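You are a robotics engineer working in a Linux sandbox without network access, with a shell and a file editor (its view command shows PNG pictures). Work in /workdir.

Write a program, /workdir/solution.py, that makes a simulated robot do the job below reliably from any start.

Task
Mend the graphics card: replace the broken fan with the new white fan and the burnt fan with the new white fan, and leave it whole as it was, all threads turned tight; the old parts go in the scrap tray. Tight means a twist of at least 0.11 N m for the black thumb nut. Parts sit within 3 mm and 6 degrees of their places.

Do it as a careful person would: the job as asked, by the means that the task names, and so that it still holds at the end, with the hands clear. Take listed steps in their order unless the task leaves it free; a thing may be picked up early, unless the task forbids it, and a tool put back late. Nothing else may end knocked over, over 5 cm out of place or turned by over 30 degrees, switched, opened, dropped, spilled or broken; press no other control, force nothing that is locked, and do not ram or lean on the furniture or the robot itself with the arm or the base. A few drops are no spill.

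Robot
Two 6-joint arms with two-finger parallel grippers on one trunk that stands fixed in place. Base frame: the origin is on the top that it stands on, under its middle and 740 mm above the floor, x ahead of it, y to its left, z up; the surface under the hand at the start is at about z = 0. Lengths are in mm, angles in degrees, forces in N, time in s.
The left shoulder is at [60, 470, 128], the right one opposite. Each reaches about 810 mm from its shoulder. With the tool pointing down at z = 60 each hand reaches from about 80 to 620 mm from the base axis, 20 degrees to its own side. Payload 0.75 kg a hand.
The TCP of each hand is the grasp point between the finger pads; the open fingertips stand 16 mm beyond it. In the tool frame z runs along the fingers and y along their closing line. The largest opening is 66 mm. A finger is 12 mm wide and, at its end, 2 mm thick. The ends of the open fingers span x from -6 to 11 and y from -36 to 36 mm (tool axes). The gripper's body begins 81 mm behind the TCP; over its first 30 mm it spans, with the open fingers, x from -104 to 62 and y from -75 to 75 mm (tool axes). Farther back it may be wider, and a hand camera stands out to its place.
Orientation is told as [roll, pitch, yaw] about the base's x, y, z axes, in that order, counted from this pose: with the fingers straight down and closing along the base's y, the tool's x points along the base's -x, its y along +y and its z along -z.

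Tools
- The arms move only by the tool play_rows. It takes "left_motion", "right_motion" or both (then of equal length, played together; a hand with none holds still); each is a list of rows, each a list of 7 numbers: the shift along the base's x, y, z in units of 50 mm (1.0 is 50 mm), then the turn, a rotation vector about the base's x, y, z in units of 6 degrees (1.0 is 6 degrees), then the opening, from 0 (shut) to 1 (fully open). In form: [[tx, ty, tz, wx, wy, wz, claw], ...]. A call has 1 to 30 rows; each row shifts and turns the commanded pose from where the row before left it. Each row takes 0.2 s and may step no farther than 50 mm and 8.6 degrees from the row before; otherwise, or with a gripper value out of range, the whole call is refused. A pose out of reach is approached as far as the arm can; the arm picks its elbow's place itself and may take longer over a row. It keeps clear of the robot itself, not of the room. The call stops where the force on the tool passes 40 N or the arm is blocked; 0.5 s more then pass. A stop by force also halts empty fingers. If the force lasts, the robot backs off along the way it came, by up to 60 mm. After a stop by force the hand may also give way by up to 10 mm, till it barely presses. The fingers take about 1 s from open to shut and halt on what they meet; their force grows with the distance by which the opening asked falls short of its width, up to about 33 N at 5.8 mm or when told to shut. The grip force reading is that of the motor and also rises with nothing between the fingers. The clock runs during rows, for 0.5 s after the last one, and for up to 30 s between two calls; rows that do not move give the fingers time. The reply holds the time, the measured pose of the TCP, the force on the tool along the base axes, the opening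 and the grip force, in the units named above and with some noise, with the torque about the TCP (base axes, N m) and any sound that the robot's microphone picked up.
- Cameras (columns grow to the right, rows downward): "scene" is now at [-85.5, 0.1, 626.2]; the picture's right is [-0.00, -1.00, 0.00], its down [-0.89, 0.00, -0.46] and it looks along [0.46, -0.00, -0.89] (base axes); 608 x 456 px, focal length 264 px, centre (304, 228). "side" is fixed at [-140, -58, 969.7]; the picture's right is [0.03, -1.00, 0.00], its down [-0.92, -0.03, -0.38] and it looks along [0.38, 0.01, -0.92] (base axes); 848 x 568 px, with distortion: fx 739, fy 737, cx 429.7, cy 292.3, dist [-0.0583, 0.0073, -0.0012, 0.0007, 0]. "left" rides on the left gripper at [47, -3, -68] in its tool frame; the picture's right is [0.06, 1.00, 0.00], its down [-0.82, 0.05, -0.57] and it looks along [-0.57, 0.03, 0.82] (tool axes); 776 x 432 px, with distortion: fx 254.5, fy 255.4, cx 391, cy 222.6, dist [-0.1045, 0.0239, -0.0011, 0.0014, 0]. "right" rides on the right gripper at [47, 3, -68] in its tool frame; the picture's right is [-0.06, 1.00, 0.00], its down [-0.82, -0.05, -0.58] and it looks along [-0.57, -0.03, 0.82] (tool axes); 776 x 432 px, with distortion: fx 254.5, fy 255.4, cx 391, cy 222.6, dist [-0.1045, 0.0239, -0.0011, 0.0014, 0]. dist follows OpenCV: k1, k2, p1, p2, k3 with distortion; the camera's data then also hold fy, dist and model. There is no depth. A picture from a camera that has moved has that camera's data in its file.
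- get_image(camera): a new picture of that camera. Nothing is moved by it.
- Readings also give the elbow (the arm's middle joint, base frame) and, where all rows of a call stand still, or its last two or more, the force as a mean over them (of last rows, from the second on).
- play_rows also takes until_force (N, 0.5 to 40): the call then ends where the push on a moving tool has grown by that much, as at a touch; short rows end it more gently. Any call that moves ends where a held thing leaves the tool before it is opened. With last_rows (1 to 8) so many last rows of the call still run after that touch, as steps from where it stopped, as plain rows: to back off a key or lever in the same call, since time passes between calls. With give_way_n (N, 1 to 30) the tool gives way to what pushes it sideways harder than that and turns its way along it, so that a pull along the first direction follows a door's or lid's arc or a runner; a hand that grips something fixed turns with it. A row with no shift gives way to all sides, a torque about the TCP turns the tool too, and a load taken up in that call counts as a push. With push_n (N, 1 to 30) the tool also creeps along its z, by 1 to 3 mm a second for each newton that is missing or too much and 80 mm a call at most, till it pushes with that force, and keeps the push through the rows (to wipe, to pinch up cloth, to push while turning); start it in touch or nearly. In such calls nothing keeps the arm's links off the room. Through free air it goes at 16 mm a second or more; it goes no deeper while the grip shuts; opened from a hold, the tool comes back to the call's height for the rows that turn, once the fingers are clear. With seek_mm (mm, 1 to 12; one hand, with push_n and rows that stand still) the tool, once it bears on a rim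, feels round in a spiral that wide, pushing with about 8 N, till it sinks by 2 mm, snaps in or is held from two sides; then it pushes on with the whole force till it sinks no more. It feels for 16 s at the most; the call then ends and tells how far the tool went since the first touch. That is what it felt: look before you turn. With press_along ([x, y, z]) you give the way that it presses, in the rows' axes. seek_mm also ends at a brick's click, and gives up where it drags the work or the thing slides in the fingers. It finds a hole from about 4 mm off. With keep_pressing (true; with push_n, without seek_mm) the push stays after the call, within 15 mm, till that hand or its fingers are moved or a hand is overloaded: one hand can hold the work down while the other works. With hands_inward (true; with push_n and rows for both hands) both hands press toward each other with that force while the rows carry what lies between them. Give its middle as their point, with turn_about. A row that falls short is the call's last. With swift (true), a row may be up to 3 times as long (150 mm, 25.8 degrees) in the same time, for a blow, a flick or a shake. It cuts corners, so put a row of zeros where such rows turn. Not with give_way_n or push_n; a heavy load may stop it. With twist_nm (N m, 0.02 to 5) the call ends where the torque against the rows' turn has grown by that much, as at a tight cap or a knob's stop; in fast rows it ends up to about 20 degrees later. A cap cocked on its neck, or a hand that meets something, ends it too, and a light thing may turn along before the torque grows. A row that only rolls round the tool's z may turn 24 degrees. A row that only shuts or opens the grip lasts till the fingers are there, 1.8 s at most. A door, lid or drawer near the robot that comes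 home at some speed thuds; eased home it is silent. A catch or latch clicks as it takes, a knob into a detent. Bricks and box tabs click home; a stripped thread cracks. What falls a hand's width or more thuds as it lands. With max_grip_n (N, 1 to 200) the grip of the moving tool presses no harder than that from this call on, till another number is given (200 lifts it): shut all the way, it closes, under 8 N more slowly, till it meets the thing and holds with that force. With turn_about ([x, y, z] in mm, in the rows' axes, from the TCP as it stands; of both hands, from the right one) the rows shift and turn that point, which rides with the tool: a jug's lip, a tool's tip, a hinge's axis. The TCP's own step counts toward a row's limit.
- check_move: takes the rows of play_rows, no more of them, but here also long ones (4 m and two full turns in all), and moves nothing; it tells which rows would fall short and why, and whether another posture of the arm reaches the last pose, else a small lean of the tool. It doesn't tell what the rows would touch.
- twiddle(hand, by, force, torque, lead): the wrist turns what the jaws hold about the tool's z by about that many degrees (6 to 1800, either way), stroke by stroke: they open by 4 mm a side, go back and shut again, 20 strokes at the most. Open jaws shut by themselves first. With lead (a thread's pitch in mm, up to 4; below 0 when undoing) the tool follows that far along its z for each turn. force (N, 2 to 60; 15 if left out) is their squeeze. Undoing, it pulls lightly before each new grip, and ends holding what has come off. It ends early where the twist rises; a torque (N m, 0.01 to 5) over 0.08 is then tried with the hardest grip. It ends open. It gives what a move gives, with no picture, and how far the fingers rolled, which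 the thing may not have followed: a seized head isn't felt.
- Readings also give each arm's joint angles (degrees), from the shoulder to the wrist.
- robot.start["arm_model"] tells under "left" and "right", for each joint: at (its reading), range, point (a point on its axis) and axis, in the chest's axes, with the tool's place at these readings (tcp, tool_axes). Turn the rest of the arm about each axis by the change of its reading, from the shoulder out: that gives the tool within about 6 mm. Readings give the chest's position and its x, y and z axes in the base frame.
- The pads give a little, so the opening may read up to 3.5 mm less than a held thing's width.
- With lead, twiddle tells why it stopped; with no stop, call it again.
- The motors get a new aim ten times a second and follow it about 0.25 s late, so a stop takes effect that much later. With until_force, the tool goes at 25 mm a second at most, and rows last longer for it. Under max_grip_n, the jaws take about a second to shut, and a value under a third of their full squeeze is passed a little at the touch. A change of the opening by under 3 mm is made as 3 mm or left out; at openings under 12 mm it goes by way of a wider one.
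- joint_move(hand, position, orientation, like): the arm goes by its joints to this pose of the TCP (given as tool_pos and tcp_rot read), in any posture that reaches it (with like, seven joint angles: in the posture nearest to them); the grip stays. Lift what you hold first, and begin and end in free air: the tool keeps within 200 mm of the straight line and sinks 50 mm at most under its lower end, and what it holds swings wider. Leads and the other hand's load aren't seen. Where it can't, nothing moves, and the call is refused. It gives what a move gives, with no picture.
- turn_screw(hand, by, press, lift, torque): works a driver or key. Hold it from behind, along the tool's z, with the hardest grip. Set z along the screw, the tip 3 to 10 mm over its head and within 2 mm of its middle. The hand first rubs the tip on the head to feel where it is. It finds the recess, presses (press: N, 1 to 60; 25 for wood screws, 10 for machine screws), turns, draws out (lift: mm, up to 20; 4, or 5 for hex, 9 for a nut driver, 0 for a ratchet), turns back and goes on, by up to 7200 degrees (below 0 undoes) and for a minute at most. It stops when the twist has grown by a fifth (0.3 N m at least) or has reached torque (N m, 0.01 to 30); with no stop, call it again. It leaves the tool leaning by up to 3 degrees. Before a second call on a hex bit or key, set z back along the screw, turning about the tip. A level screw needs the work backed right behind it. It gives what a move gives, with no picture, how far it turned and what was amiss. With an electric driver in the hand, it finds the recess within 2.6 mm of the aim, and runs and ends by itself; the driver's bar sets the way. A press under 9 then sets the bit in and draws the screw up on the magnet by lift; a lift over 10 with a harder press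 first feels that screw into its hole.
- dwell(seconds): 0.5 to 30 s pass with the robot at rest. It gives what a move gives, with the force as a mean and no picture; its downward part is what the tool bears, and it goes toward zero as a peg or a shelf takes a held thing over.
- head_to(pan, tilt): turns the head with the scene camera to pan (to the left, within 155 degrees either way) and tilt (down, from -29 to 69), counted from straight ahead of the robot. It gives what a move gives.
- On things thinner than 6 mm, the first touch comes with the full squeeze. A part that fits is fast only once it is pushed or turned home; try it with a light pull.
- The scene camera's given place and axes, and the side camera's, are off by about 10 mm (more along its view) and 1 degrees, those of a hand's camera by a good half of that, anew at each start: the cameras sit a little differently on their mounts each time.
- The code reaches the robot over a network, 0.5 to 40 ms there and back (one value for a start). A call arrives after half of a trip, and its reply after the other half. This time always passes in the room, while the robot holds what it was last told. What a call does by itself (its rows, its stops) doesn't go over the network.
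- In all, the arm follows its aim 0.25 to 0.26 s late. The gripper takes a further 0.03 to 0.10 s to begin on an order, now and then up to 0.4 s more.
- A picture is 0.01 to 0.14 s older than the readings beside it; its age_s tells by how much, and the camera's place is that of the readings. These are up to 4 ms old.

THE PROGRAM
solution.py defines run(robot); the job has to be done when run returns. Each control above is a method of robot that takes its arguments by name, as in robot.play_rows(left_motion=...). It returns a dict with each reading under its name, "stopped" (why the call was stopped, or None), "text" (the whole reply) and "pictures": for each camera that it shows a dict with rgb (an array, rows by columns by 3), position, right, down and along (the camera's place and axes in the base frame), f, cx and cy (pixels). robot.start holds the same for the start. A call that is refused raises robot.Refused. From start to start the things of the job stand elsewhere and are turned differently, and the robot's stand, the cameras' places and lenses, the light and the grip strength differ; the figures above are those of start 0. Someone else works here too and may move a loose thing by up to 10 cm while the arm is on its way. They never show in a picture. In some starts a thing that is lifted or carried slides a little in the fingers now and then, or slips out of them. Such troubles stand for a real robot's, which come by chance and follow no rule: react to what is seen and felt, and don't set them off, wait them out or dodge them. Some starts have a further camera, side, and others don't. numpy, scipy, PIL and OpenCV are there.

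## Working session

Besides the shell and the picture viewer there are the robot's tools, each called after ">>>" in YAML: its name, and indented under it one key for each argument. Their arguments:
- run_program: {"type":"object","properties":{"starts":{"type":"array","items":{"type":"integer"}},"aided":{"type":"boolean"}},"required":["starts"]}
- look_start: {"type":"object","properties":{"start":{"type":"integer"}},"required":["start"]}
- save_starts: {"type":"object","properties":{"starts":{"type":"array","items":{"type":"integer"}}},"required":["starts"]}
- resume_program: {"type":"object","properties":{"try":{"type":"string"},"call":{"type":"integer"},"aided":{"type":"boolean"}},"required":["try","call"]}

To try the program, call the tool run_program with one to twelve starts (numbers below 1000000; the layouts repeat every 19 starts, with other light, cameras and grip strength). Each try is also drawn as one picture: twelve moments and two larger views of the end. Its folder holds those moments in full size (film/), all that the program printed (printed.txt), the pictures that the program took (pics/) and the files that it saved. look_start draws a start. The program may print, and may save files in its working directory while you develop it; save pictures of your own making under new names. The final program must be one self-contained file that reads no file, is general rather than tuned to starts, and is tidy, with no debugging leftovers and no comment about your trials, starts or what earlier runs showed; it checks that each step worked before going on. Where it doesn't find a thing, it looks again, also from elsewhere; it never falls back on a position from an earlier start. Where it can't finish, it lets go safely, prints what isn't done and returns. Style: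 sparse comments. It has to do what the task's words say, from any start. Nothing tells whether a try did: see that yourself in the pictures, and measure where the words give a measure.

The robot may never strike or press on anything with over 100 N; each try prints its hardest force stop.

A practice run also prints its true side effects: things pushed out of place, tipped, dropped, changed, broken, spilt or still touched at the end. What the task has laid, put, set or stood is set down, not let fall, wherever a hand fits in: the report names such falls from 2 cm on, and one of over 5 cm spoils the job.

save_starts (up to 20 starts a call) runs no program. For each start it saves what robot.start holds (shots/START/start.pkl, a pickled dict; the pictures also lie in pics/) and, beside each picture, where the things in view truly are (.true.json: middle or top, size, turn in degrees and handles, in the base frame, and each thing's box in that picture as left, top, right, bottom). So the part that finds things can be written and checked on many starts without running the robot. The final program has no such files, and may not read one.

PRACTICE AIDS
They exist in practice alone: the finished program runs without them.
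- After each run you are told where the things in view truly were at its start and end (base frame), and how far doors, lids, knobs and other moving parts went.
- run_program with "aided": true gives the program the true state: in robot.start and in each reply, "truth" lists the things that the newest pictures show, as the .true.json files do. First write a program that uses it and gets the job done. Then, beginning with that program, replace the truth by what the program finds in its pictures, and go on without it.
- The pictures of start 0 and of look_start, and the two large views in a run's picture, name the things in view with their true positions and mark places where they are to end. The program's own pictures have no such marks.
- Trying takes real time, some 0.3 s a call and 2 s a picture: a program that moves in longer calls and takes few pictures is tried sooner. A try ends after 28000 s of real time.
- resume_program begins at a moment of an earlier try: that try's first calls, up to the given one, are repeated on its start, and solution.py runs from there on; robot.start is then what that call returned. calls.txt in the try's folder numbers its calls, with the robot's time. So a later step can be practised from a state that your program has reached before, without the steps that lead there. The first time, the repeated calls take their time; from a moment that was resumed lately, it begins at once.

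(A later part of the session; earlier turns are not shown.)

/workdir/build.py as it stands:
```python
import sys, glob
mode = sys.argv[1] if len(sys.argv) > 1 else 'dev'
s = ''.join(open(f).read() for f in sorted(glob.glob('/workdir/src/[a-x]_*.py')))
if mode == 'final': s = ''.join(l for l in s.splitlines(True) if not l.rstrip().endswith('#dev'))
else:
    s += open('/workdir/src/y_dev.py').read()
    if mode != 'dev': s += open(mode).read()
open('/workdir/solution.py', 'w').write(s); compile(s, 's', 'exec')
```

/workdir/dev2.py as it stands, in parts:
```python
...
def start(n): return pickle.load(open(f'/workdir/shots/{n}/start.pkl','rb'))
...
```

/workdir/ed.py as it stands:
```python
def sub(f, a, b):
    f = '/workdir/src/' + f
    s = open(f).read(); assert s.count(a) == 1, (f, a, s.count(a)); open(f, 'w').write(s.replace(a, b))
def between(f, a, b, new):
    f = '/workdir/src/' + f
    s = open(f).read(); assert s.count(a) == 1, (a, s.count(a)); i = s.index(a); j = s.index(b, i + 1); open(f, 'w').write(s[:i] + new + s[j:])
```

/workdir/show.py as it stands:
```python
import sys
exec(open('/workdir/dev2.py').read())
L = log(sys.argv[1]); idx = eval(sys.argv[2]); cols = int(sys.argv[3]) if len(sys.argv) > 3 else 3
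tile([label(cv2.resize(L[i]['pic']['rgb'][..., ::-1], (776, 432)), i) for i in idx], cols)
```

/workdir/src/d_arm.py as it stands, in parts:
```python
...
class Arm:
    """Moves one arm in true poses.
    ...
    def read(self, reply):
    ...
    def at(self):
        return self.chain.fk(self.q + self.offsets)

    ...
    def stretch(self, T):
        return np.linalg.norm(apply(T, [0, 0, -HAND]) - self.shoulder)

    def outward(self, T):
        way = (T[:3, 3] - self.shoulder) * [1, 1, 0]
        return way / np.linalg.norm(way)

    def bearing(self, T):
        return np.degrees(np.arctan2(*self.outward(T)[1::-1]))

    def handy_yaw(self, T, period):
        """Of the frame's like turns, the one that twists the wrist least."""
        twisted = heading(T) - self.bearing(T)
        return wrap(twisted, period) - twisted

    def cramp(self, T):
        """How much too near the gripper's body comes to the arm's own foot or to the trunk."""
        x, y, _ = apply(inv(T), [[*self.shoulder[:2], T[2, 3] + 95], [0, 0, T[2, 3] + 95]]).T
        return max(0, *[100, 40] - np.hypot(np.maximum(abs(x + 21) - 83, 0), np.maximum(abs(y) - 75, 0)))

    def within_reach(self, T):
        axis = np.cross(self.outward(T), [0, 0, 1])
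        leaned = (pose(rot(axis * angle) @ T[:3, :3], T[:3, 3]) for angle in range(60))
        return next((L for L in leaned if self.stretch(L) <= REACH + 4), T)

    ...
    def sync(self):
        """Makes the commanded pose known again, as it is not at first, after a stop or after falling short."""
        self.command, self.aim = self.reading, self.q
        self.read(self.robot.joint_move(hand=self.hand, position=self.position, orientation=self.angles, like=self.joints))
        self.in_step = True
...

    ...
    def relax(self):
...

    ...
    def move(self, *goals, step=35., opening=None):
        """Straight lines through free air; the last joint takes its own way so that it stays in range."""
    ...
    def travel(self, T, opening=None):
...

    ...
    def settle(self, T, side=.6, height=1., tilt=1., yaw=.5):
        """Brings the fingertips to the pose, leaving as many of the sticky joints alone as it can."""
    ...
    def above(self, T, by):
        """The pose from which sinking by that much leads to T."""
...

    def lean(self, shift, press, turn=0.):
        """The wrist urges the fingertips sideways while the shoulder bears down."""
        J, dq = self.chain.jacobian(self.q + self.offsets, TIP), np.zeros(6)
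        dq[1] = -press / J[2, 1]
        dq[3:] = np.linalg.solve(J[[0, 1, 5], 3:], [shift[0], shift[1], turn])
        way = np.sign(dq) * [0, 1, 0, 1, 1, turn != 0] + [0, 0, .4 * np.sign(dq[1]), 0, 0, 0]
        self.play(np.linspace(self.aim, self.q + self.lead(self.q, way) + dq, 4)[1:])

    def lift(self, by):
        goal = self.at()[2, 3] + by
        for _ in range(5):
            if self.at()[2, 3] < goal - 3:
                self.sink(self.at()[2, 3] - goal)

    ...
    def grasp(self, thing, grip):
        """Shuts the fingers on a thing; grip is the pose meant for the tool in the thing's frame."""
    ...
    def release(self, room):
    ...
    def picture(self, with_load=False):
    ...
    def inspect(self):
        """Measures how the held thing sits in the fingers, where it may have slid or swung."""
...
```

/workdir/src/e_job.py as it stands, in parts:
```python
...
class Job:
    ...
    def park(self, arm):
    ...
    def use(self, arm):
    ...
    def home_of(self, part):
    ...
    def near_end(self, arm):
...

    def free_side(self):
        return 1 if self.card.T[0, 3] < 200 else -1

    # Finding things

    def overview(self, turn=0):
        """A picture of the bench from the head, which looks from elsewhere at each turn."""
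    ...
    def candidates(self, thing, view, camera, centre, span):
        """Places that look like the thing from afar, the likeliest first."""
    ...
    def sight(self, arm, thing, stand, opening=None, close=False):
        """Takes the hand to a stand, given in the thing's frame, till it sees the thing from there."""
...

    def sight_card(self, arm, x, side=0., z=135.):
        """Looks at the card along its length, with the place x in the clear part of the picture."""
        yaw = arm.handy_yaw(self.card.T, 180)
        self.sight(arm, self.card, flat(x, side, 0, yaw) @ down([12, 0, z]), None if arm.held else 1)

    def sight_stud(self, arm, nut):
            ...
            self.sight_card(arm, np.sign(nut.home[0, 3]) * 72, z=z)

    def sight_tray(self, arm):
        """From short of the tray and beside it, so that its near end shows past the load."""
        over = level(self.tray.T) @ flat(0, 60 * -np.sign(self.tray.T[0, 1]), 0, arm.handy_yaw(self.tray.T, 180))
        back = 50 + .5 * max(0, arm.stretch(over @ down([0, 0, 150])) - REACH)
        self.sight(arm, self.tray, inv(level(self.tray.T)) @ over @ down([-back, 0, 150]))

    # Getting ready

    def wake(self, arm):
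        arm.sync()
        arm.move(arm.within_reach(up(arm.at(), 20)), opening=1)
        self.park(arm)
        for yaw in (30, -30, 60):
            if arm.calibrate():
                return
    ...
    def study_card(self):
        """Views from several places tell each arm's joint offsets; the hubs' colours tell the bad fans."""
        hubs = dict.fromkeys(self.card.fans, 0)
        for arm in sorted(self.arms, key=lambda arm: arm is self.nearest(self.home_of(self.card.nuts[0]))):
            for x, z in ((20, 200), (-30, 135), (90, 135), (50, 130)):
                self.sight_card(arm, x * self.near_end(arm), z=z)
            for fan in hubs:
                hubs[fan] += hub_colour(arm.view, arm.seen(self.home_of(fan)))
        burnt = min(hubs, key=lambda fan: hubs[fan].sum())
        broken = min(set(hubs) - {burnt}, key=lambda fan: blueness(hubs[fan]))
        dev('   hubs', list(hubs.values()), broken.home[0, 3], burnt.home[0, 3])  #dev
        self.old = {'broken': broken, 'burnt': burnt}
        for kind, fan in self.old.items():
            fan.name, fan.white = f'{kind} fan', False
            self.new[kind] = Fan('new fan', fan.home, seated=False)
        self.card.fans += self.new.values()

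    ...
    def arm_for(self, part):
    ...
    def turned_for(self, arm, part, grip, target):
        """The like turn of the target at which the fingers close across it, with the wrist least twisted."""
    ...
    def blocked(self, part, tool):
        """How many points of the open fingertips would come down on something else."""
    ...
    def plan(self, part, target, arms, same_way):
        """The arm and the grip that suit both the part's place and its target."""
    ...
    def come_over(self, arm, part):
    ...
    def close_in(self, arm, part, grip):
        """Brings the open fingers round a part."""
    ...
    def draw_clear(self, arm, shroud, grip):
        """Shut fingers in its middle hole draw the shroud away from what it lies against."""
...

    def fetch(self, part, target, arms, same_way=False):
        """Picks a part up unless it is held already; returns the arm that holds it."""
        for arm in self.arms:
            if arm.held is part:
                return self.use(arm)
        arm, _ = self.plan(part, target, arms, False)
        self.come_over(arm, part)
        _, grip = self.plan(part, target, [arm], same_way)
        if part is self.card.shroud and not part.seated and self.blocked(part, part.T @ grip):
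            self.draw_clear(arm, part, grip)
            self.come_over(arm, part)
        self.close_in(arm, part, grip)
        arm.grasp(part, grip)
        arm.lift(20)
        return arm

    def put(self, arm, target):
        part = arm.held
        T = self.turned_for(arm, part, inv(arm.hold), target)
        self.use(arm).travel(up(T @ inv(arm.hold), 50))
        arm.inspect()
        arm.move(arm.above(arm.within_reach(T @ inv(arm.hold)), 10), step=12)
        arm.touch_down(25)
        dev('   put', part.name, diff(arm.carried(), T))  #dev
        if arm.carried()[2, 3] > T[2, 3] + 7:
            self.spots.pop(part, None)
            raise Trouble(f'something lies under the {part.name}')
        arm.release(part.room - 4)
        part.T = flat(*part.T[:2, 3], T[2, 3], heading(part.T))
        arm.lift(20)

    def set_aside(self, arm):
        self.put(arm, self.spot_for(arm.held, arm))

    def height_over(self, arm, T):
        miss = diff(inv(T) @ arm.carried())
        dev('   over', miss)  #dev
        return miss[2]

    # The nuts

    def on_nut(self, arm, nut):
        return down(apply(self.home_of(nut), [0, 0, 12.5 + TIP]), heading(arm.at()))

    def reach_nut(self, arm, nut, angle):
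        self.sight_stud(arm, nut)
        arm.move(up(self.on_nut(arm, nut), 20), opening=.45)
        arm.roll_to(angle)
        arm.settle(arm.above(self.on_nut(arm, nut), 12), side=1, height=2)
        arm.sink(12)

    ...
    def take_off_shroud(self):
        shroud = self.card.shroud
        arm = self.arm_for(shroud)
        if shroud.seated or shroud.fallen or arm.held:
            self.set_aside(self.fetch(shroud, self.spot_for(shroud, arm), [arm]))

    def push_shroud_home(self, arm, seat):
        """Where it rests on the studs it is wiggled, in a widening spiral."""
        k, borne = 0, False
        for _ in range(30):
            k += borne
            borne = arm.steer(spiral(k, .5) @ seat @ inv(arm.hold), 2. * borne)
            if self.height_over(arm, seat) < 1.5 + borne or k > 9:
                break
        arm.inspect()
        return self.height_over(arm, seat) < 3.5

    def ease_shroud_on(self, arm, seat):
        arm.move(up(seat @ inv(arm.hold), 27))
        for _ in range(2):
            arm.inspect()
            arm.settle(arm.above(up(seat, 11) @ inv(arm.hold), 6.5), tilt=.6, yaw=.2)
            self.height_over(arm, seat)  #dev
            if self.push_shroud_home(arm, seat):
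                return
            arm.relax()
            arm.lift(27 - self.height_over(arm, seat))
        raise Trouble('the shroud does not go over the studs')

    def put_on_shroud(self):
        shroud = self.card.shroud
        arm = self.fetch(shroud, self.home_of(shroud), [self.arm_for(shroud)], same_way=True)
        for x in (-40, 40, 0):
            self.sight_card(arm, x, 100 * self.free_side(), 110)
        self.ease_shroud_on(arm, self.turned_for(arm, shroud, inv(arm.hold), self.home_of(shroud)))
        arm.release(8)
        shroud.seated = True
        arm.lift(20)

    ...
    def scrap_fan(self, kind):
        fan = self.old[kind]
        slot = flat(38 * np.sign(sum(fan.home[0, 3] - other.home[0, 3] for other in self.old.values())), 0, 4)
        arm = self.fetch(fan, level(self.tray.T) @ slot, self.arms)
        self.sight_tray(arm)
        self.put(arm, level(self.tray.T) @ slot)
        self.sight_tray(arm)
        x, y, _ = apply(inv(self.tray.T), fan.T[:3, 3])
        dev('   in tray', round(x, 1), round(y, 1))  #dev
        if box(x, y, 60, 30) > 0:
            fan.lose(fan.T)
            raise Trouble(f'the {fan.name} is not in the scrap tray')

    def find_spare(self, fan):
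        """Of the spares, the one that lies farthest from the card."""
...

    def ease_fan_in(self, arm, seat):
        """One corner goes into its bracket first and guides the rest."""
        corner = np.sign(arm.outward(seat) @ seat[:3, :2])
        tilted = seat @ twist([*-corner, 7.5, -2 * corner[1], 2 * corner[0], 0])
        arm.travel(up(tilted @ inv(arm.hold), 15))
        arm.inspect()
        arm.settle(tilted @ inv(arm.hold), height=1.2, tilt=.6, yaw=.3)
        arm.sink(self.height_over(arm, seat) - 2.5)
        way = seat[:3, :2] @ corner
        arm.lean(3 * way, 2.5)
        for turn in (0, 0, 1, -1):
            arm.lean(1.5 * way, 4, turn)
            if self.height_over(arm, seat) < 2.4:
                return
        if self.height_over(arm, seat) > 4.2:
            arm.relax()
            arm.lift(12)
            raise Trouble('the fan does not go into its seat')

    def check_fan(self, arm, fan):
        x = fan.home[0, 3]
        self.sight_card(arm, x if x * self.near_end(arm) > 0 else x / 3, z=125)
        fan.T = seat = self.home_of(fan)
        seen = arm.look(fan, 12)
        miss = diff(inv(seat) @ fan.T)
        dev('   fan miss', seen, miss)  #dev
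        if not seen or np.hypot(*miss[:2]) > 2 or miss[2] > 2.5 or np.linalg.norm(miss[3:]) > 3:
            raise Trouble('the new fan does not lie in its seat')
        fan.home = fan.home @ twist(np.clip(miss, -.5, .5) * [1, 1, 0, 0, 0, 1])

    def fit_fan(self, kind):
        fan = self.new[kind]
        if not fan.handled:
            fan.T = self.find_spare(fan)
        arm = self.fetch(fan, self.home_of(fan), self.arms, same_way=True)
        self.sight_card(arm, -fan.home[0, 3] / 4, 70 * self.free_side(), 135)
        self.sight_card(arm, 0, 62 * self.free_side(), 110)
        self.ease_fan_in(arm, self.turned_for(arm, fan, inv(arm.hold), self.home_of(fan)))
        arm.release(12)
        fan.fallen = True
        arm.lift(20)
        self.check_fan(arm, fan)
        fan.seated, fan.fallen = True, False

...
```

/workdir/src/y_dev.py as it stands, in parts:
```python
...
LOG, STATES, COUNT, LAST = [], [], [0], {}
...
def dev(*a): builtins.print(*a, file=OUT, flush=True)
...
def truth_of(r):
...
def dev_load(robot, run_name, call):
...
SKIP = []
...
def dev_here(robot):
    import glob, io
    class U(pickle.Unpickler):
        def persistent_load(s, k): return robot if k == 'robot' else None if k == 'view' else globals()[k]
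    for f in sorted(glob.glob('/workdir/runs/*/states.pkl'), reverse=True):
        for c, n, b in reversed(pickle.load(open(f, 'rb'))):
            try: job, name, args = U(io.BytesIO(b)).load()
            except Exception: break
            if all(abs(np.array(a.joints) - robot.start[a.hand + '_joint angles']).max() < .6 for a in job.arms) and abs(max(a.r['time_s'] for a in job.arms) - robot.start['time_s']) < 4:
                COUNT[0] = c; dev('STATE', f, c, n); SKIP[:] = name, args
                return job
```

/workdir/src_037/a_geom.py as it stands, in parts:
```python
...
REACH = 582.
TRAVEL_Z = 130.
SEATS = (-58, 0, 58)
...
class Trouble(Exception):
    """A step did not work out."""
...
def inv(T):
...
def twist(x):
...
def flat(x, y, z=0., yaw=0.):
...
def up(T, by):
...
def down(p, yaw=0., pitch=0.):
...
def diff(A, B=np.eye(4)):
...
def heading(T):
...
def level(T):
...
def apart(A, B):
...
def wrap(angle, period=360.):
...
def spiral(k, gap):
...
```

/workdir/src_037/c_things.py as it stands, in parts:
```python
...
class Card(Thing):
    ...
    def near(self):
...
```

```bash
cd /workdir && cat > t1.py <<'EOF'
exec(open('ed.py').read())
sub('a_geom.py', 'TRAVEL_Z = 130.', 'TRAVEL_Z = 115.')
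between('e_job.py', '    def sight_card', '    # Getting ready', '''    def sight_card(self, arm, x, z=135.):
        """Looks at the card along its length, with the place x in the clear part of the picture."""
        yaw = arm.handy_yaw(self.card.T, 180)
        self.sight(arm, self.card, flat(x, 0, 0, yaw) @ down([12, 0, z]), None if arm.held else 1)

    def sight_home(self, arm, part):
        for z in (150, 115):
            self.sight_card(arm, .72 * part.home[0, 3], z)

    def sight_tray(self, arm):
        over = level(self.tray.T) @ flat(0, 0, 0, arm.handy_yaw(self.tray.T, 180))
        back = .5 * max(0, arm.stretch(over @ down([0, 0, 150])) - REACH)
        self.sight(arm, self.tray, inv(level(self.tray.T)) @ over @ down([-back, 0, 150]), 1)

''')
sub('e_job.py', '''        return 1 if self.card.T[0, 3] < 200 else -1

''', '')
sub('e_job.py', '''    def free_side(self):
''', '')
s = open('src/e_job.py').read().replace('self.sight_stud(', 'self.sight_home('); open('src/e_job.py', 'w').write(s)
between('e_job.py', '    def fetch(', '    def put(', '''    def fetch(self, part, target, arms, same_way=False, sight_target=None):
        """Picks a part up unless it is held already; returns the arm that holds it.

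        A load blocks the hand's camera, so the target is sighted first and the offsets found there are kept.
        """
        for arm in self.arms:
            if arm.held is part:
                return self.use(arm)
        arm, _ = self.plan(part, target(), arms, False)
        if sight_target:
            sight_target(arm)
        offsets = arm.offsets
        self.come_over(arm, part)
        _, grip = self.plan(part, target(), [arm], same_way)
        if part is self.card.shroud and not part.seated and self.blocked(part, part.T @ grip):
            self.draw_clear(arm, part, grip)
            self.come_over(arm, part)
        self.close_in(arm, part, grip)
        arm.grasp(part, grip)
        arm.lift(20)
        if sight_target:
            arm.offsets = offsets
        return arm

    def fetch_home(self, part, arms):
        """Returns the arm that holds the part, and the pose to which it has to bring it."""
        arm = self.fetch(part, self.home_of(part), arms, True, lambda arm: self.sight_home(arm, part))
        return arm, self.turned_for(arm, part, inv(arm.hold), self.home_of(part))

'''.replace('target()', 'target'))
between('e_job.py', '''        shroud = self.card.shroud
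        arm = self.fetch(shroud, self.home_of(shroud)''', '        arm.release(8)', '''        shroud = self.card.shroud
        arm, seat = self.fetch_home(shroud, [self.arm_for(shroud)])
        self.ease_shroud_on(arm, seat)
''')
sub('e_job.py', "arm.move(up(seat @ inv(arm.hold), 27))", "arm.travel(up(seat @ inv(arm.hold), 27))")
sub('e_job.py', '''        arm = self.fetch(fan, level(self.tray.T) @ slot, self.arms)
        self.sight_tray(arm)
''', '''        arm = self.fetch(fan, level(self.tray.T) @ slot, self.arms, sight_target=self.sight_tray)
''')
between('e_job.py', "        arm = self.fetch(fan, self.home_of(fan), self.arms, same_way=True)", '        arm.release(12)', '''        arm, seat = self.fetch_home(fan, self.arms)
        self.ease_fan_in(arm, seat)
''')
sub('e_job.py', "self.sight_card(arm, x * self.near_end(arm), z=z)", "self.sight_card(arm, x * self.near_end(arm), z)")
sub('e_job.py', "x / 3, z=125)", "x / 3, 125)")
EOF
python3 t1.py && python3 build.py && for r in 036_start12 036_start2 037_start15 037_start9; do echo == $r; grep -B16 'does not go into' runs/$r/dev.txt | grep -E 'over|settle|inspect' | cut -c1-120; done
```

```text
== 036_start12
   settle 2 [ 0.04  0.58 -0.81 -0.08  0.37  0.22]
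   settle 2 [-0.39  0.39 -0.98 -0.12  0.52 -0.05]
   inspect new fan [0] 32 0.8 [ 1.01  0.    5.58 -0.06  1.75 -0.03]
   settle 4 [-0.46  0.13 -0.1   0.3   0.5   0.13]
   over [-1.14 -1.55  7.42 -2.52  2.26  0.13]
   over [-1.06 -1.38  5.34 -2.62  2.57  0.13]
   over [-1.07 -1.27  5.14 -2.61  2.57  0.13]
   over [-0.87 -1.21  5.14 -2.64  2.57  0.73]
   over [-1.03 -0.87  5.04 -2.61  2.66  0.13]
   over [-1.03 -0.87  5.04 -2.61  2.66  0.13]
== 036_start2
   settle 1 [-0.18  0.25  0.44  0.1   0.27 -0.24]
   settle 0 [ 0.06 -0.59  0.4  -0.11  0.19 -0.22]
   inspect new fan [0] 40 1.0 [ 0.14  0.01 -0.06 -0.02  0.14 -0.13]
   settle 4 [ 0.22 -0.12 -0.91 -0.15 -0.51  0.27]
   over [-0.95 -0.74  6.59 -1.47  2.    0.28]
   over [ 0.73  0.26  4.97 -0.67  1.61 -0.12]
   over [ 0.73  0.3   4.96 -0.57  1.61 -0.21]
   over [ 0.94  0.06  4.94 -0.46  1.52  0.28]
   over [ 0.45  0.68  4.85 -0.29  1.61 -1.01]
   over [ 0.45  0.68  4.85 -0.29  1.61 -1.01]
== 037_start15
   settle 1 [-0.26 -0.21 -1.07  0.46  0.25  0.31]
   settle 1 [-0.22 -0.45 -0.56  0.11  0.11  0.15]
   inspect new fan [0] 35 0.88 [ 0.03 -0.05  0.14 -0.07 -0.15 -0.01]
   settle 11 [-0.64  1.43 -1.38  0.02  0.07 -0.03]
   over [-2.56 -1.19  6.12 -2.06  2.04 -0.04]
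   over [-1.46 -0.24  5.58 -1.44  1.55 -0.46]
   over [-1.37 -0.24  5.57 -1.34  1.55 -0.56]
   over [-1.18 -0.36  5.46 -1.15  1.45 -0.27]
   over [-1.37 -0.76  5.15 -1.11  1.54 -1.47]
   over [-1.37 -0.76  5.15 -1.11  1.54 -1.47]
== 037_start9
   settle 2 [-0.73 -0.15 -0.1   0.03  0.27  0.05]
   settle 0 [-0.55 -0.23  0.42 -0.09  0.2  -0.09]
   inspect new fan [0] 34 0.85 [-0.72  0.05  0.29 -0.19 -0.05 -0.06]
   settle 3 [ 0.3  -0.33 -1.06  0.1   0.14 -0.  ]
   over [-0.65 -0.75  6.45 -2.13  2.12 -0.01]
   over [ 1.37 -0.14  5.79 -1.54  1.92 -0.27]
   over [ 1.38 -0.04  5.79 -1.54  1.92 -0.27]
   over [ 1.66 -0.32  5.79 -1.43  2.12  0.55]
   over [ 1.29  0.07  5.58 -1.05  2.12 -0.16]
   over [ 1.29  0.07  5.58 -1.05  2.12 -0.16]
```

```bash
cd /workdir && cat > t1.py <<'EOF'
exec(open('ed.py').read())
between('d_arm.py', '    def lean(', '    def lift(', '')
between('e_job.py', '    def push_shroud_home', '    def put_on_shroud', '')
between('e_job.py', '    def ease_fan_in', '    def check_fan', '')
sub('e_job.py', '''    # The nuts
''', '''    def wiggle_home(self, arm, seat, rim, corner):
        """Lowers a part; where it rests on the rim of its seat it is wiggled, in a widening spiral."""
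        k, borne, height = 0, False, rim + 5
        for _ in range(30):
            k += borne
            aside = flat(*corner * (.8 if height < rim + .7 else -1))
            borne = arm.steer(spiral(k, .5) @ seat @ aside @ inv(arm.hold), 2. * borne)
            height = self.height_over(arm, seat)
            if borne and height < 2.2 or height < -3.5 or k > 9:
                break
        arm.inspect()
        return borne and abs(self.height_over(arm, seat)) < min(3.5, .7 * rim)

    def ease_in(self, arm, seat, rim, tilt=0):
        """With a tilt, one corner goes in first and guides the rest."""
        corner = np.sign(arm.outward(seat) @ seat[:3, :2]) * bool(tilt)
        entry = seat @ twist([*-corner, rim - 1, -tilt * corner[1], tilt * corner[0], 0])
        arm.travel(up(entry @ inv(arm.hold), 17))
        arm.inspect()
        arm.settle(arm.above(entry @ inv(arm.hold), 5.5), tilt=.6, yaw=.25)
        self.height_over(arm, seat)  #dev
        if not self.wiggle_home(arm, seat, rim, corner):
            arm.relax()
            arm.lift(rim + 10)
            raise Trouble(f'the {arm.held.name} does not go into its place')

    # The nuts
''')
sub('e_job.py', 'self.ease_shroud_on(arm, seat)', 'self.ease_in(arm, seat, rim=13)')
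sub('e_job.py', 'self.ease_fan_in(arm, seat)', 'self.ease_in(arm, seat, rim=4, tilt=2)')
EOF
python3 t1.py && cat > exp.py <<'EOF'

def main(robot):
    job = dev_here(robot)
    kind = SKIP[1][0]; fan = job.new[kind]
    fan.T = job.find_spare(fan)
    arm, seat = job.fetch_home(fan, job.arms)
    steer = Arm.steer
    def spy(self, *a):
        global VERBOSE
        VERBOSE = True; r = steer(self, *a); VERBOSE = False; return r
    Arm.steer = spy
    for e in ([0, 0, 0, 0], [.9, .9, 0, 0], [-.9, -.9, 0, 0], [.9, -.9, 0, 1], [-.9, .9, 0, -1], [0, 0, 0, 0]):
        dev('TRIAL', e)
        try: job.ease_in(arm, seat @ flat(*e), 4, 2)
        except Trouble as t: dev('FAILED', t); continue
        arm.relax(); arm.lift(20)
EOF
python3 build.py exp.py; grep -A1 'STEP fit_fan' runs/03[67]_start*/dev.txt | grep -v '^--' | paste - - | awk '{print $1,$3,$5,$NF}' | sed 's/runs.//; s/.dev.txt:STEP//' | paste - - - -
```

```text
036_start10 broken 371.3 285	036_start10 burnt 453.9 351	036_start12 broken 339.9 236	036_start12 broken 383.0 269
036_start12 burnt 431.8 308	036_start2 broken 332.2 238	036_start2 burnt 414.3 301	036_start2 burnt 456.1 333
037_start11 broken 352.1 252	037_start11 burnt 427.4 312	037_start13 broken 349.7 247	037_start13 broken 363.0 256
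037_start13 broken 376.7 265	037_start13 burnt 464.7 338	037_start14 broken 340.8 251	037_start14 burnt 417.3 314
037_start15 broken 366.1 265	037_start15 burnt 569.7 433	037_start15 burnt 620.2 477	037_start17 broken 359.7 257
037_start17 burnt 459.8 333	037_start9 broken 347.2 242	037_start9 burnt 430.1 306	037_start9 burnt 472.5 341
```

>>> resume_program:
  try: "037_start9"
  call: 306
  aided: true

```text
start 9: the program ran to its end; ended at 582 s after 147 calls; force stops 0; side effects: vga fan2 is still touched; picture: runs/042_start9/film.png
truly, at the start (base frame, mm): clamped graphics card middle [215.0, -56.0, 36.0], turned -83.0 degrees; white fan middle [182.0, 294.0, 10.0], turned -88.0 degrees; white fan middle [215.0, -56.0, 54.0], turned -83.0 degrees; white fan middle [184.0, 210.0, 10.0], turned -88.0 degrees; red shroud middle [215.0, -56.0, 59.0], turned -83.0 degrees; black thumb nut middle [203.0, 42.0, 72.0], turned -83.0 degrees; black thumb nut middle [226.0, -154.0, 72.0], turned -83.0 degrees; broken fan middle [208.0, 2.0, 54.0], turned -83.0 degrees; burnt fan middle [221.0, -113.0, 54.0], turned -83.0 degrees; vga scrap top [250.0, -376.0, 4.0], turned -62.0 degrees; graphics card leaflet middle [490.0, -44.0, 133.0], turned -89.0 degrees; scrap tray middle [250.0, -376.0, 14.0], turned -62.0 degrees; spares tray middle [183.0, 252.0, 6.0], turned -88.0 degrees; yellow cloth middle [293.0, -687.0, 18.0], its own corners [[178.0, -702.0, 2.0], [280.0, -682.0, 1.0], [345.0, -609.0, 6.0], [255.0, -739.0, 2.0]], 22% lying open
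truly, at the end (base frame, mm): clamped graphics card middle [215.0, -56.0, 36.0], turned -83.0 degrees; white fan middle [208.0, 1.0, 54.0], turned -84.0 degrees; white fan middle [215.0, -56.0, 54.0], turned -83.0 degrees; white fan middle [222.0, -114.0, 76.0], turned -84.0 degrees; red shroud middle [84.0, -171.0, 5.0], turned -90.0 degrees; black thumb nut middle [127.0, 129.0, 9.0], turned -24.0 degrees; black thumb nut middle [176.0, -261.0, 9.0], turned -6.0 degrees; broken fan middle [232.0, -341.0, 10.0], turned -61.0 degrees; burnt fan middle [269.0, -411.0, 10.0], turned 118.0 degrees; vga scrap top [251.0, -376.0, 4.0], turned -62.0 degrees; scrap tray middle [251.0, -376.0, 14.0], turned -62.0 degrees; graphics card leaflet middle [490.0, -44.0, 133.0], turned -89.0 degrees; yellow cloth middle [293.0, -687.0, 18.0], its own corners [[178.0, -702.0, 2.0], [280.0, -682.0, 1.0], [345.0, -609.0, 6.0], [255.0, -739.0, 2.0]], 22% lying open; spares tray middle [183.0, 252.0, 6.0], turned -88.0 degrees
```

>>> resume_program:
  try: "036_start2"
  call: 301
  aided: true

```text
start 2: the program ran to its end; ended at 552 s after 136 calls; force stops 0; side effects: vga fan2 is still touched; picture: runs/043_start2/film.png
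truly, at the start (base frame, mm): clamped graphics card middle [220.0, 34.0, 36.0], turned -108.0 degrees; white fan middle [249.0, 402.0, 10.0], turned -119.0 degrees; white fan middle [220.0, 34.0, 54.0], turned -108.0 degrees; white fan middle [209.0, 328.0, 10.0], turned -119.0 degrees; red shroud middle [220.0, 34.0, 59.0], turned -108.0 degrees; black thumb nut middle [250.0, 128.0, 72.0], turned -108.0 degrees; black thumb nut middle [189.0, -61.0, 72.0], turned -108.0 degrees; broken fan middle [237.0, 89.0, 54.0], turned -108.0 degrees; burnt fan middle [202.0, -22.0, 54.0], turned -108.0 degrees; vga scrap top [249.0, -243.0, 4.0], turned -74.0 degrees; graphics card leaflet middle [476.0, 109.0, 133.0], turned -82.0 degrees; scrap tray middle [249.0, -243.0, 14.0], turned -74.0 degrees; spares tray middle [229.0, 365.0, 6.0], turned -119.0 degrees; yellow cloth middle [293.0, -587.0, 18.0], its own corners [[178.0, -602.0, 2.0], [280.0, -582.0, 1.0], [345.0, -509.0, 6.0], [255.0, -639.0, 2.0]], 22% lying open
truly, at the end (base frame, mm): clamped graphics card middle [220.0, 33.0, 36.0], turned -108.0 degrees; white fan middle [238.0, 88.0, 54.0], turned -108.0 degrees; white fan middle [220.0, 33.0, 54.0], turned -108.0 degrees; white fan middle [202.0, -21.0, 74.0], turned -108.0 degrees; red shroud middle [99.0, 174.0, 5.0], turned -91.0 degrees; black thumb nut middle [193.0, 238.0, 9.0], turned -31.0 degrees; black thumb nut middle [120.0, -141.0, 9.0], turned -16.0 degrees; broken fan middle [240.0, -206.0, 10.0], turned -74.0 degrees; burnt fan middle [261.0, -284.0, 10.0], turned -74.0 degrees; vga scrap top [249.0, -243.0, 4.0], turned -73.0 degrees; scrap tray middle [249.0, -243.0, 14.0], turned -73.0 degrees; yellow cloth middle [293.0, -587.0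, 18.0], its own corners [[178.0, -602.0, 2.0], [280.0, -582.0, 1.0], [345.0, -509.0, 6.0], [255.0, -639.0, 2.0]], 22% lying open; graphics card leaflet middle [476.0, 109.0, 133.0], turned -82.0 degrees; spares tray middle [229.0, 365.0, 6.0], turned -119.0 degrees
```

```bash
cd /workdir && python3 t2.py 042_start9; python3 t2.py 043_start2
```

```text
TRIAL [0, 0, 0, 0]
|i |s 9 8 5 5 4 2 2 2 2 2 |i 2 
TRIAL [0.9, 0.9, 0, 0]
|i |s 9 5 2 2 2 2 2 |i 2 
TRIAL [-0.9, -0.9, 0, 0]
|i |s 9 5 6 5 5 5 4 4 4 4 1 1 |i 1 
TRIAL [0.9, -0.9, 0, 1]
|i |s 8 5 5 4 2 2 2 2 |i 2 
TRIAL [-0.9, 0.9, 0, -1]
|i |s 9 9 4 4 4 4 4 1 1 |i 1 
TRIAL [0, 0, 0, 0]
|i |s 8 7 4 2 1 2 2 2 |i 1 
TRIAL [0, 0, 0, 0]
|i |s 8 7 6 4 2 2 2 2 |i 2 
TRIAL [0.9, 0.9, 0, 0]
|i |s 8 7 6 3 2 1 1 1 |i 2 
TRIAL [-0.9, -0.9, 0, 0]
|i |s 8 8 5 5 5 5 5 5 5 5 5 5 5 5 5 5 5 5 |i 5 
FAILED the new fan does not go into its place

TRIAL [0.9, -0.9, 0, 1]
|i |s 9 7 6 5 4 4 1 1 |i 1 
TRIAL [-0.9, 0.9, 0, -1]
|i |s 8 7 5 5 5 5 5 2 1 |i 1 
TRIAL [0, 0, 0, 0]
|i |s 7 6 6 4 2 1 1 1 |i 1 
```

```bash
cd /workdir && cat >> src/y_dev.py <<'EOF'
def dev_drop(arm, goal, frac):
    real = arm.robot
    class R:
        def __getattr__(s, k): return getattr(real, k)
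        def play_rows(s, **kw):
            (key, rows), = kw.items()
            moving = [i for i, r in enumerate(rows) if np.hypot(*r[:2]) > .2] or [0]
            k = moving[min(len(moving) - 1, int(frac * len(moving)))]
            rows = [r[:6] + [r[6] if i < k else 1.] for i, r in enumerate(rows)][:k + 2] + [[0] * 6 + [1.]] * 2
            arm.robot = real
            r = dict(real.play_rows(**{key: rows})); r['stopped'] = 'let go'; r[arm.hand + '_grip_width'] = 0
            return r
    arm.robot = R()
    try: arm.travel(goal)
    except Trouble as t: dev('   dropped:', t)
    arm.opening = 1.; arm.sync(); arm.grip(1)
def dev_truth(job, name, near):
    r = job.robot.get_image(camera='scene'); c = [t for t in truth_of(r) if t['name'] == name and 'centre' in t]
    if name == 'white fan': c = [t for t in c if not (t['tilt'] < 2 and abs(t['centre'][2] - 54) < 1.5)]
    return min(c, key=lambda t: np.hypot(*(np.array(t['centre'][:2]) - near[:2, 3]))) if c else None
EOF
cat > exp.py <<'EOF'

def main(robot):
    job = dev_here(robot); rng = np.random.default_rng(int(robot.start['time_s']))
    card = job.card
    tc = dev_truth(job, 'clamped graphics card', card.T); Tc = flat(*tc['centre'][:2], 0, tc['yaw'])
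    def series(part, name, arm, ends, n):
        job.sight_card(arm, 0); shift = card.T @ inv(Tc)
        job.fetch(part, job.home_of(part), [arm])
        for i in range(n):
            a, b = ends if i % 2 else ends[::-1]
            pose_at = lambda T: arm.within_reach(down([*T[:2, 3], TRAVEL_Z], heading(T) + arm.handy_yaw(T, 180)))
            arm.travel(pose_at(a)); f = rng.uniform(.35, .95)
            dev_drop(arm, pose_at(b), f if b is ends[1] else max(0, .85 - f))
            job.park(arm); t = dev_truth(job, name, part.T)
            if not t: return dev('RESULT', name, 'not seen')
            T = flat(*t['centre'][:2], t['centre'][2] - part.size[2] / 2, t['yaw'])
            dev('RESULT', name, 'card frame', diff(inv(Tc) @ T)[[0, 1, 2, 5]].round(), 'tilt', t['tilt'], 'guess off', round(apart(part.T, shift @ T)))
            T = shift @ T; yaw = arm.handy_yaw(T, part.period)
            job.overview()
            arm.travel(T @ flat(0, 0, 0, yaw) @ down([10, 0, 135]), 1); arm.picture(); LOG[-1].update(sample=t, guess=T)
            grips = [part.grip(y) for y in range(0, 360, part.like_turn)]
            grip = min(grips, key=lambda g: 100 * job.blocked(part, T @ g) + abs(wrap(heading(T @ g) - arm.bearing(T))) / 10 + 3 * arm.cramp(T @ g))
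            part.T = T
            try:
                arm.travel(arm.within_reach(up(T @ grip, 30)), 1); arm.picture(); LOG[-1].update(sample=t, guess=T)
                arm.move(arm.within_reach(T @ grip), step=6); arm.grasp(part, grip); arm.lift(20)
            except Trouble as e:
                dev('RESULT no regrip', e); arm.grip(1); arm.move(arm.within_reach(up(arm.at(), 80))); return
        job.put(arm, flat(0, 200 * np.sign(arm.shoulder[1]), 0, 90) if part is card.shroud else flat(330, 200 * np.sign(arm.shoulder[1]), 0, 0))
    L, R = job.arms
    for part, name, arm, ends, n in ((job.new['broken'], 'white fan', L, (flat(220, card.T[1, 3] + 330, 0, -90), job.home_of(job.new['broken'])), 6),
                                     (job.new['burnt'], 'white fan', L, (flat(200, card.T[1, 3] + 300, 0, -90), job.home_of(job.new['burnt'])), 0),
                                     (card.shroud, 'red shroud', job.arm_for(card.shroud), (card.shroud.T, job.home_of(card.shroud)), 6)):
        try:
            if n: series(part, name, arm, ends, n)
        except Trouble as e: dev('RESULT trouble', e); arm.held = None; arm.sync(); arm.grip(1)
EOF
python3 build.py exp.py
```

```text
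(no output)
```

>>> resume_program:
  try: "037_start14"
  call: 350
  aided: true

```text
start 14: the program ran to its end; ended at 458 s after 0 calls; force stops 0; side effects: none; picture: runs/044_start14/film.png
truly, at the start (base frame, mm): clamped graphics card middle [170.0, -12.0, 36.0], turned -78.0 degrees; white fan middle [234.0, 300.0, 10.0], turned -83.0 degrees; white fan middle [170.0, -12.0, 54.0], turned -78.0 degrees; white fan middle [244.0, 217.0, 10.0], turned -83.0 degrees; red shroud middle [170.0, -12.0, 59.0], turned -78.0 degrees; black thumb nut middle [149.0, 85.0, 72.0], turned -78.0 degrees; black thumb nut middle [191.0, -109.0, 72.0], turned -78.0 degrees; broken fan middle [157.0, 44.0, 54.0], turned -78.0 degrees; burnt fan middle [182.0, -69.0, 54.0], turned -78.0 degrees; vga scrap top [220.0, -303.0, 4.0], turned -83.0 degrees; graphics card leaflet middle [432.0, 4.0, 133.0], turned -96.0 degrees; spares tray middle [239.0, 259.0, 6.0], turned -83.0 degrees; scrap tray middle [220.0, -303.0, 14.0], turned -83.0 degrees
truly, at the end (base frame, mm): clamped graphics card middle [170.0, -12.0, 36.0], turned -78.0 degrees; white fan middle [157.0, 44.0, 54.0], turned -77.0 degrees; white fan middle [170.0, -12.0, 54.0], turned -78.0 degrees; white fan middle [182.0, -69.0, 54.0], turned -77.0 degrees; red shroud middle [76.0, -205.0, 5.0], turned -90.0 degrees; black thumb nut middle [102.0, 169.0, 9.0], turned -12.0 degrees; black thumb nut middle [4.0, -150.0, 9.0], turned 34.0 degrees; broken fan middle [218.0, -269.0, 10.0], turned -83.0 degrees; burnt fan middle [225.0, -342.0, 10.0], turned -83.0 degrees; vga scrap top [220.0, -303.0, 4.0], turned -83.0 degrees; graphics card leaflet middle [432.0, 4.0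, 133.0], turned -96.0 degrees; scrap tray middle [220.0, -303.0, 14.0], turned -83.0 degrees; yellow cloth middle [293.0, -637.0, 18.0], its own corners [[178.0, -652.0, 2.0], [280.0, -632.0, 1.0], [345.0, -559.0, 6.0], [255.0, -689.0, 2.0]], 22% lying open; spares tray middle [239.0, 259.0, 6.0], turned -83.0 degrees
Traceback (most recent call last):
  File "solution.py", line 1501, in run
    if 'main' in globals(): main(robot)
                            ~~~~^^^^^^^
  File "solution.py", line 1550, in main
    card = job.card
           ^^^^^^^^
AttributeError: 'NoneType' object has no attribute 'card'
```

>>> resume_program:
  try: "037_start11"
  call: 348
  aided: true

```text
start 11: the program ran to its end; ended at 567 s after 79 calls; force stops 0; side effects: none; picture: runs/045_start11/film.png
truly, at the start (base frame, mm): clamped graphics card middle [248.0, 30.0, 36.0], turned -101.0 degrees; white fan middle [214.0, 385.0, 10.0], turned -64.0 degrees; white fan middle [248.0, 30.0, 54.0], turned -101.0 degrees; white fan middle [251.0, 310.0, 10.0], turned -64.0 degrees; red shroud middle [248.0, 30.0, 59.0], turned -101.0 degrees; black thumb nut middle [266.0, 127.0, 72.0], turned -101.0 degrees; black thumb nut middle [230.0, -68.0, 72.0], turned -101.0 degrees; broken fan middle [259.0, 87.0, 54.0], turned -101.0 degrees; burnt fan middle [237.0, -27.0, 54.0], turned -101.0 degrees; vga scrap top [214.0, -249.0, 4.0], turned -60.0 degrees; scrap tray middle [214.0, -249.0, 14.0], turned -60.0 degrees; graphics card leaflet middle [485.0, 36.0, 133.0], turned -81.0 degrees; spares tray middle [233.0, 347.0, 6.0], turned -64.0 degrees
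truly, at the end (base frame, mm):
```

```bash
cd /workdir && grep -hE 'RESULT|PRINT' runs/044*/dev.txt runs/045*/dev.txt
```

```text
PRINT Traceback (most recent call last):
RESULT white fan card frame [-54.   1.  51.   1.] tilt 6 guess off 76
RESULT white fan card frame [-87. -89.   9. -59.] tilt 15 guess off 92
RESULT white fan not seen
RESULT red shroud not seen
```

View /workdir/runs/045_start11/film.png

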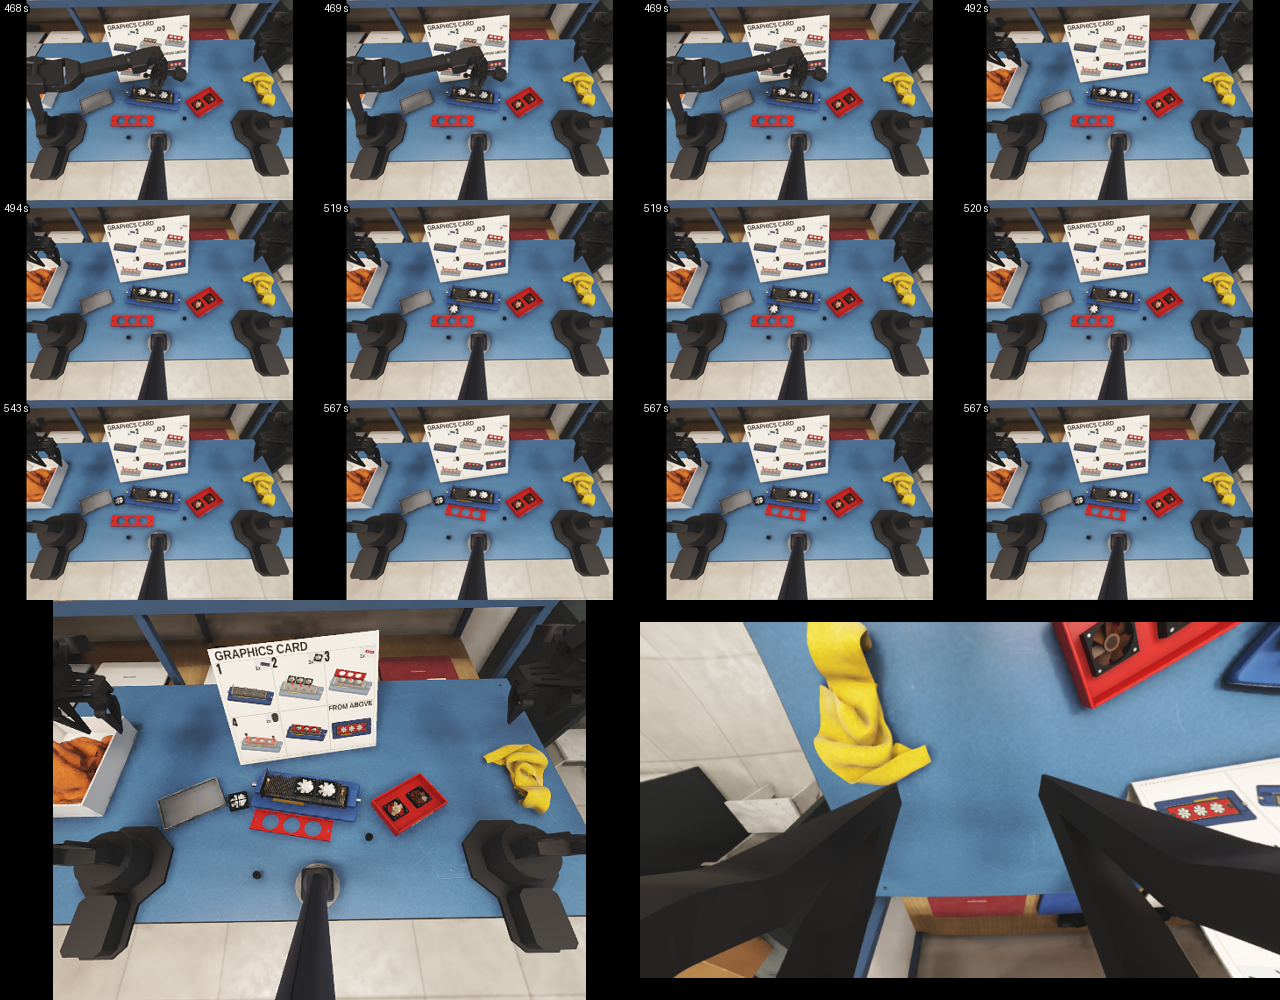

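```bash
cd /workdir && tail -22 runs/045_start11/dev.txt | cut -c1-200; tail -5 runs/045_start11/calls.txt | cut -c1-200; cat runs/044_start14/dev.txt | head -5
```

```text
   look #0 left graphics card [(0.94, [0.0, 0.0, 0.0, 0.0])] [(114, 0.98, 0.2)] off [-0.   0.1 -0.3  1.5 -1.5  0.7] T [ 251.7   28.4    0.  -100.8    0. ]
   plan [(4, 'left', 0, 0), (14, 'left', 180, 0), (305, 'left', 90, 0)]
   look #1 left graphics card [(0.95, [0.0, 0.0, 0.0, 0.0])] [(113, 0.97, 0.1)] off [-0.   0.1 -0.3  1.5 -1.5  0.7] T [ 251.8   28.4    0.  -100.9    0. ]
   plan [(4, 'left', 0, 0), (14, 'left', 180, 0), (305, 'left', 90, 0)]
   look #2 left graphics card [(0.98, [1.0, 1.0, 0.0, 0.0])] [(149, 0.98, 0.1)] off [-0.   0.1 -0.   1.6 -1.7  0.7] T [ 251.5   28.5    0.  -100.8    0. ]
   settle 2 [ 0.37 -0.12 -0.28 -0.7  -0.36 -0.11]
   settle 4 [-0.27 -0.35  0.5  -0.89 -0.35 -0.18]
   dropped: the new fan slipped out of the fingers
RESULT white fan card frame [-54.   1.  51.   1.] tilt 6 guess off 76
   dropped: the new fan slipped out of the fingers
RESULT white fan card frame [-87. -89.   9. -59.] tilt 15 guess off 92
   dropped: the new fan slipped out of the fingers
RESULT white fan not seen
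   look #9 left graphics card [(0.93, [0.0, 0.0, 0.0, 0.0])] [(94, 0.98, 0.2)] off [-0.  -0.  -0.   1.6 -1.6  0.7] T [ 251.5   28.5    0.  -100.8    0. ]
   plan [(1, 'left', 0, 0), (17, 'left', 180, 0)]
   look #10 left shroud [(0.94, [0.0, 0.0, 0.0, 0.0])] [(155, 1.0, 0.2)] off [-0.  -0.   0.2  1.6 -2.   0.8] T [120.7 135.8   0.4 -90.9   0.1]
   plan [(1, 'left', 0, 0), (17, 'left', 180, 0)]
   look #11 left shroud [(0.92, [-2.0, 0.0, 0.0, 0.0])] [(153, 1.0, 0.1)] off [ 0.1 -0.1  0.2  1.7 -2.   0.8] T [120.4 136.2   0.4 -90.8   0.1]
   settle 1 [ 0.19  0.79 -0.02  0.14 -0.1   0.21]
   settle 2 [ 0.33  0.45 -0.79  0.08 -0.04  0.35]
   dropped: the shroud slipped out of the fingers
RESULT red shroud not seen
423 562.4 s play_rows
424 563.2 s joint_move
425 563.9 s play_rows
426 567.4 s play_rows
427 567.4 s get_image
PRINT Traceback (most recent call last):
  File "solution.py", line 1501, in run
    if 'main' in globals(): main(robot)
                            ~~~~^^^^^^^
  File "solution.py", line 1550, in main
```

```bash
cd /workdir && sed -i 's/\.max() < \.6 for a in job.arms/.max() < 2 for a in job.arms/' src/y_dev.py && cp exp.py exp_drop.py && cat > exp.py <<'EOF'

def main(robot):
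    job, _, _ = dev_load(robot, '037_start11', 348); COUNT[0] = 427
    for a in job.arms: a.read(robot.start); a.sync()
    job.busy = None; arm = job.arms[0]; arm.opening = 1
    view = job.overview(); fan = job.new['broken']; fan.seated = False; fan.T = flat(260, 215, 0, -90)
    T = job.candidates(fan, view, view.T, fan.T, 100)
    dev(T); T = T[0] if T else fan.T
    for z in (250, 135, 90, 50):
        arm.travel(down([T[0, 3] + 10, T[1, 3], z], arm.bearing(T))); arm.picture(); LOG[-1].update(guess=T)
EOF
python3 build.py exp.py
```

```text
(no output)
```

>>> resume_program:
  try: "045_start11"
  call: 427
  aided: true

```text
start 11: the program ran to its end; ended at 576 s after 12 calls; force stops 0; side effects: none; picture: runs/046_start11/film.png
truly, at the start (base frame, mm): clamped graphics card middle [248.0, 30.0, 36.0], turned -101.0 degrees; white fan middle [214.0, 385.0, 10.0], turned -64.0 degrees; white fan middle [248.0, 30.0, 54.0], turned -101.0 degrees; white fan middle [251.0, 310.0, 10.0], turned -64.0 degrees; red shroud middle [248.0, 30.0, 59.0], turned -101.0 degrees; black thumb nut middle [266.0, 127.0, 72.0], turned -101.0 degrees; black thumb nut middle [230.0, -68.0, 72.0], turned -101.0 degrees; broken fan middle [259.0, 87.0, 54.0], turned -101.0 degrees; burnt fan middle [237.0, -27.0, 54.0], turned -101.0 degrees; vga scrap top [214.0, -249.0, 4.0], turned -60.0 degrees; scrap tray middle [214.0, -249.0, 14.0], turned -60.0 degrees; graphics card leaflet middle [485.0, 36.0, 133.0], turned -81.0 degrees; spares tray middle [233.0, 347.0, 6.0], turned -64.0 degrees
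truly, at the end (base frame, mm):
```

```bash
cd /workdir && cat runs/046*/dev.txt | head; python3 show.py 046 '[1,2,3,4]' 2
```

```text
   candidates new fan [(0.86, [225.0, 225.0]), (0.31, [360.0, 230.0]), (0.29, [162.0, 130.0]), (0.26, [222.0, 275.0]), (0.21, [272.0, 185.0])]
[array([[ -0.71,   0.71,   0.  , 225.  ],
       [ -0.71,  -0.71,   0.  , 225.  ],
       [  0.  ,   0.  ,   1.  ,   0.  ],
       [  0.  ,   0.  ,   0.  ,   1.  ]])]
```

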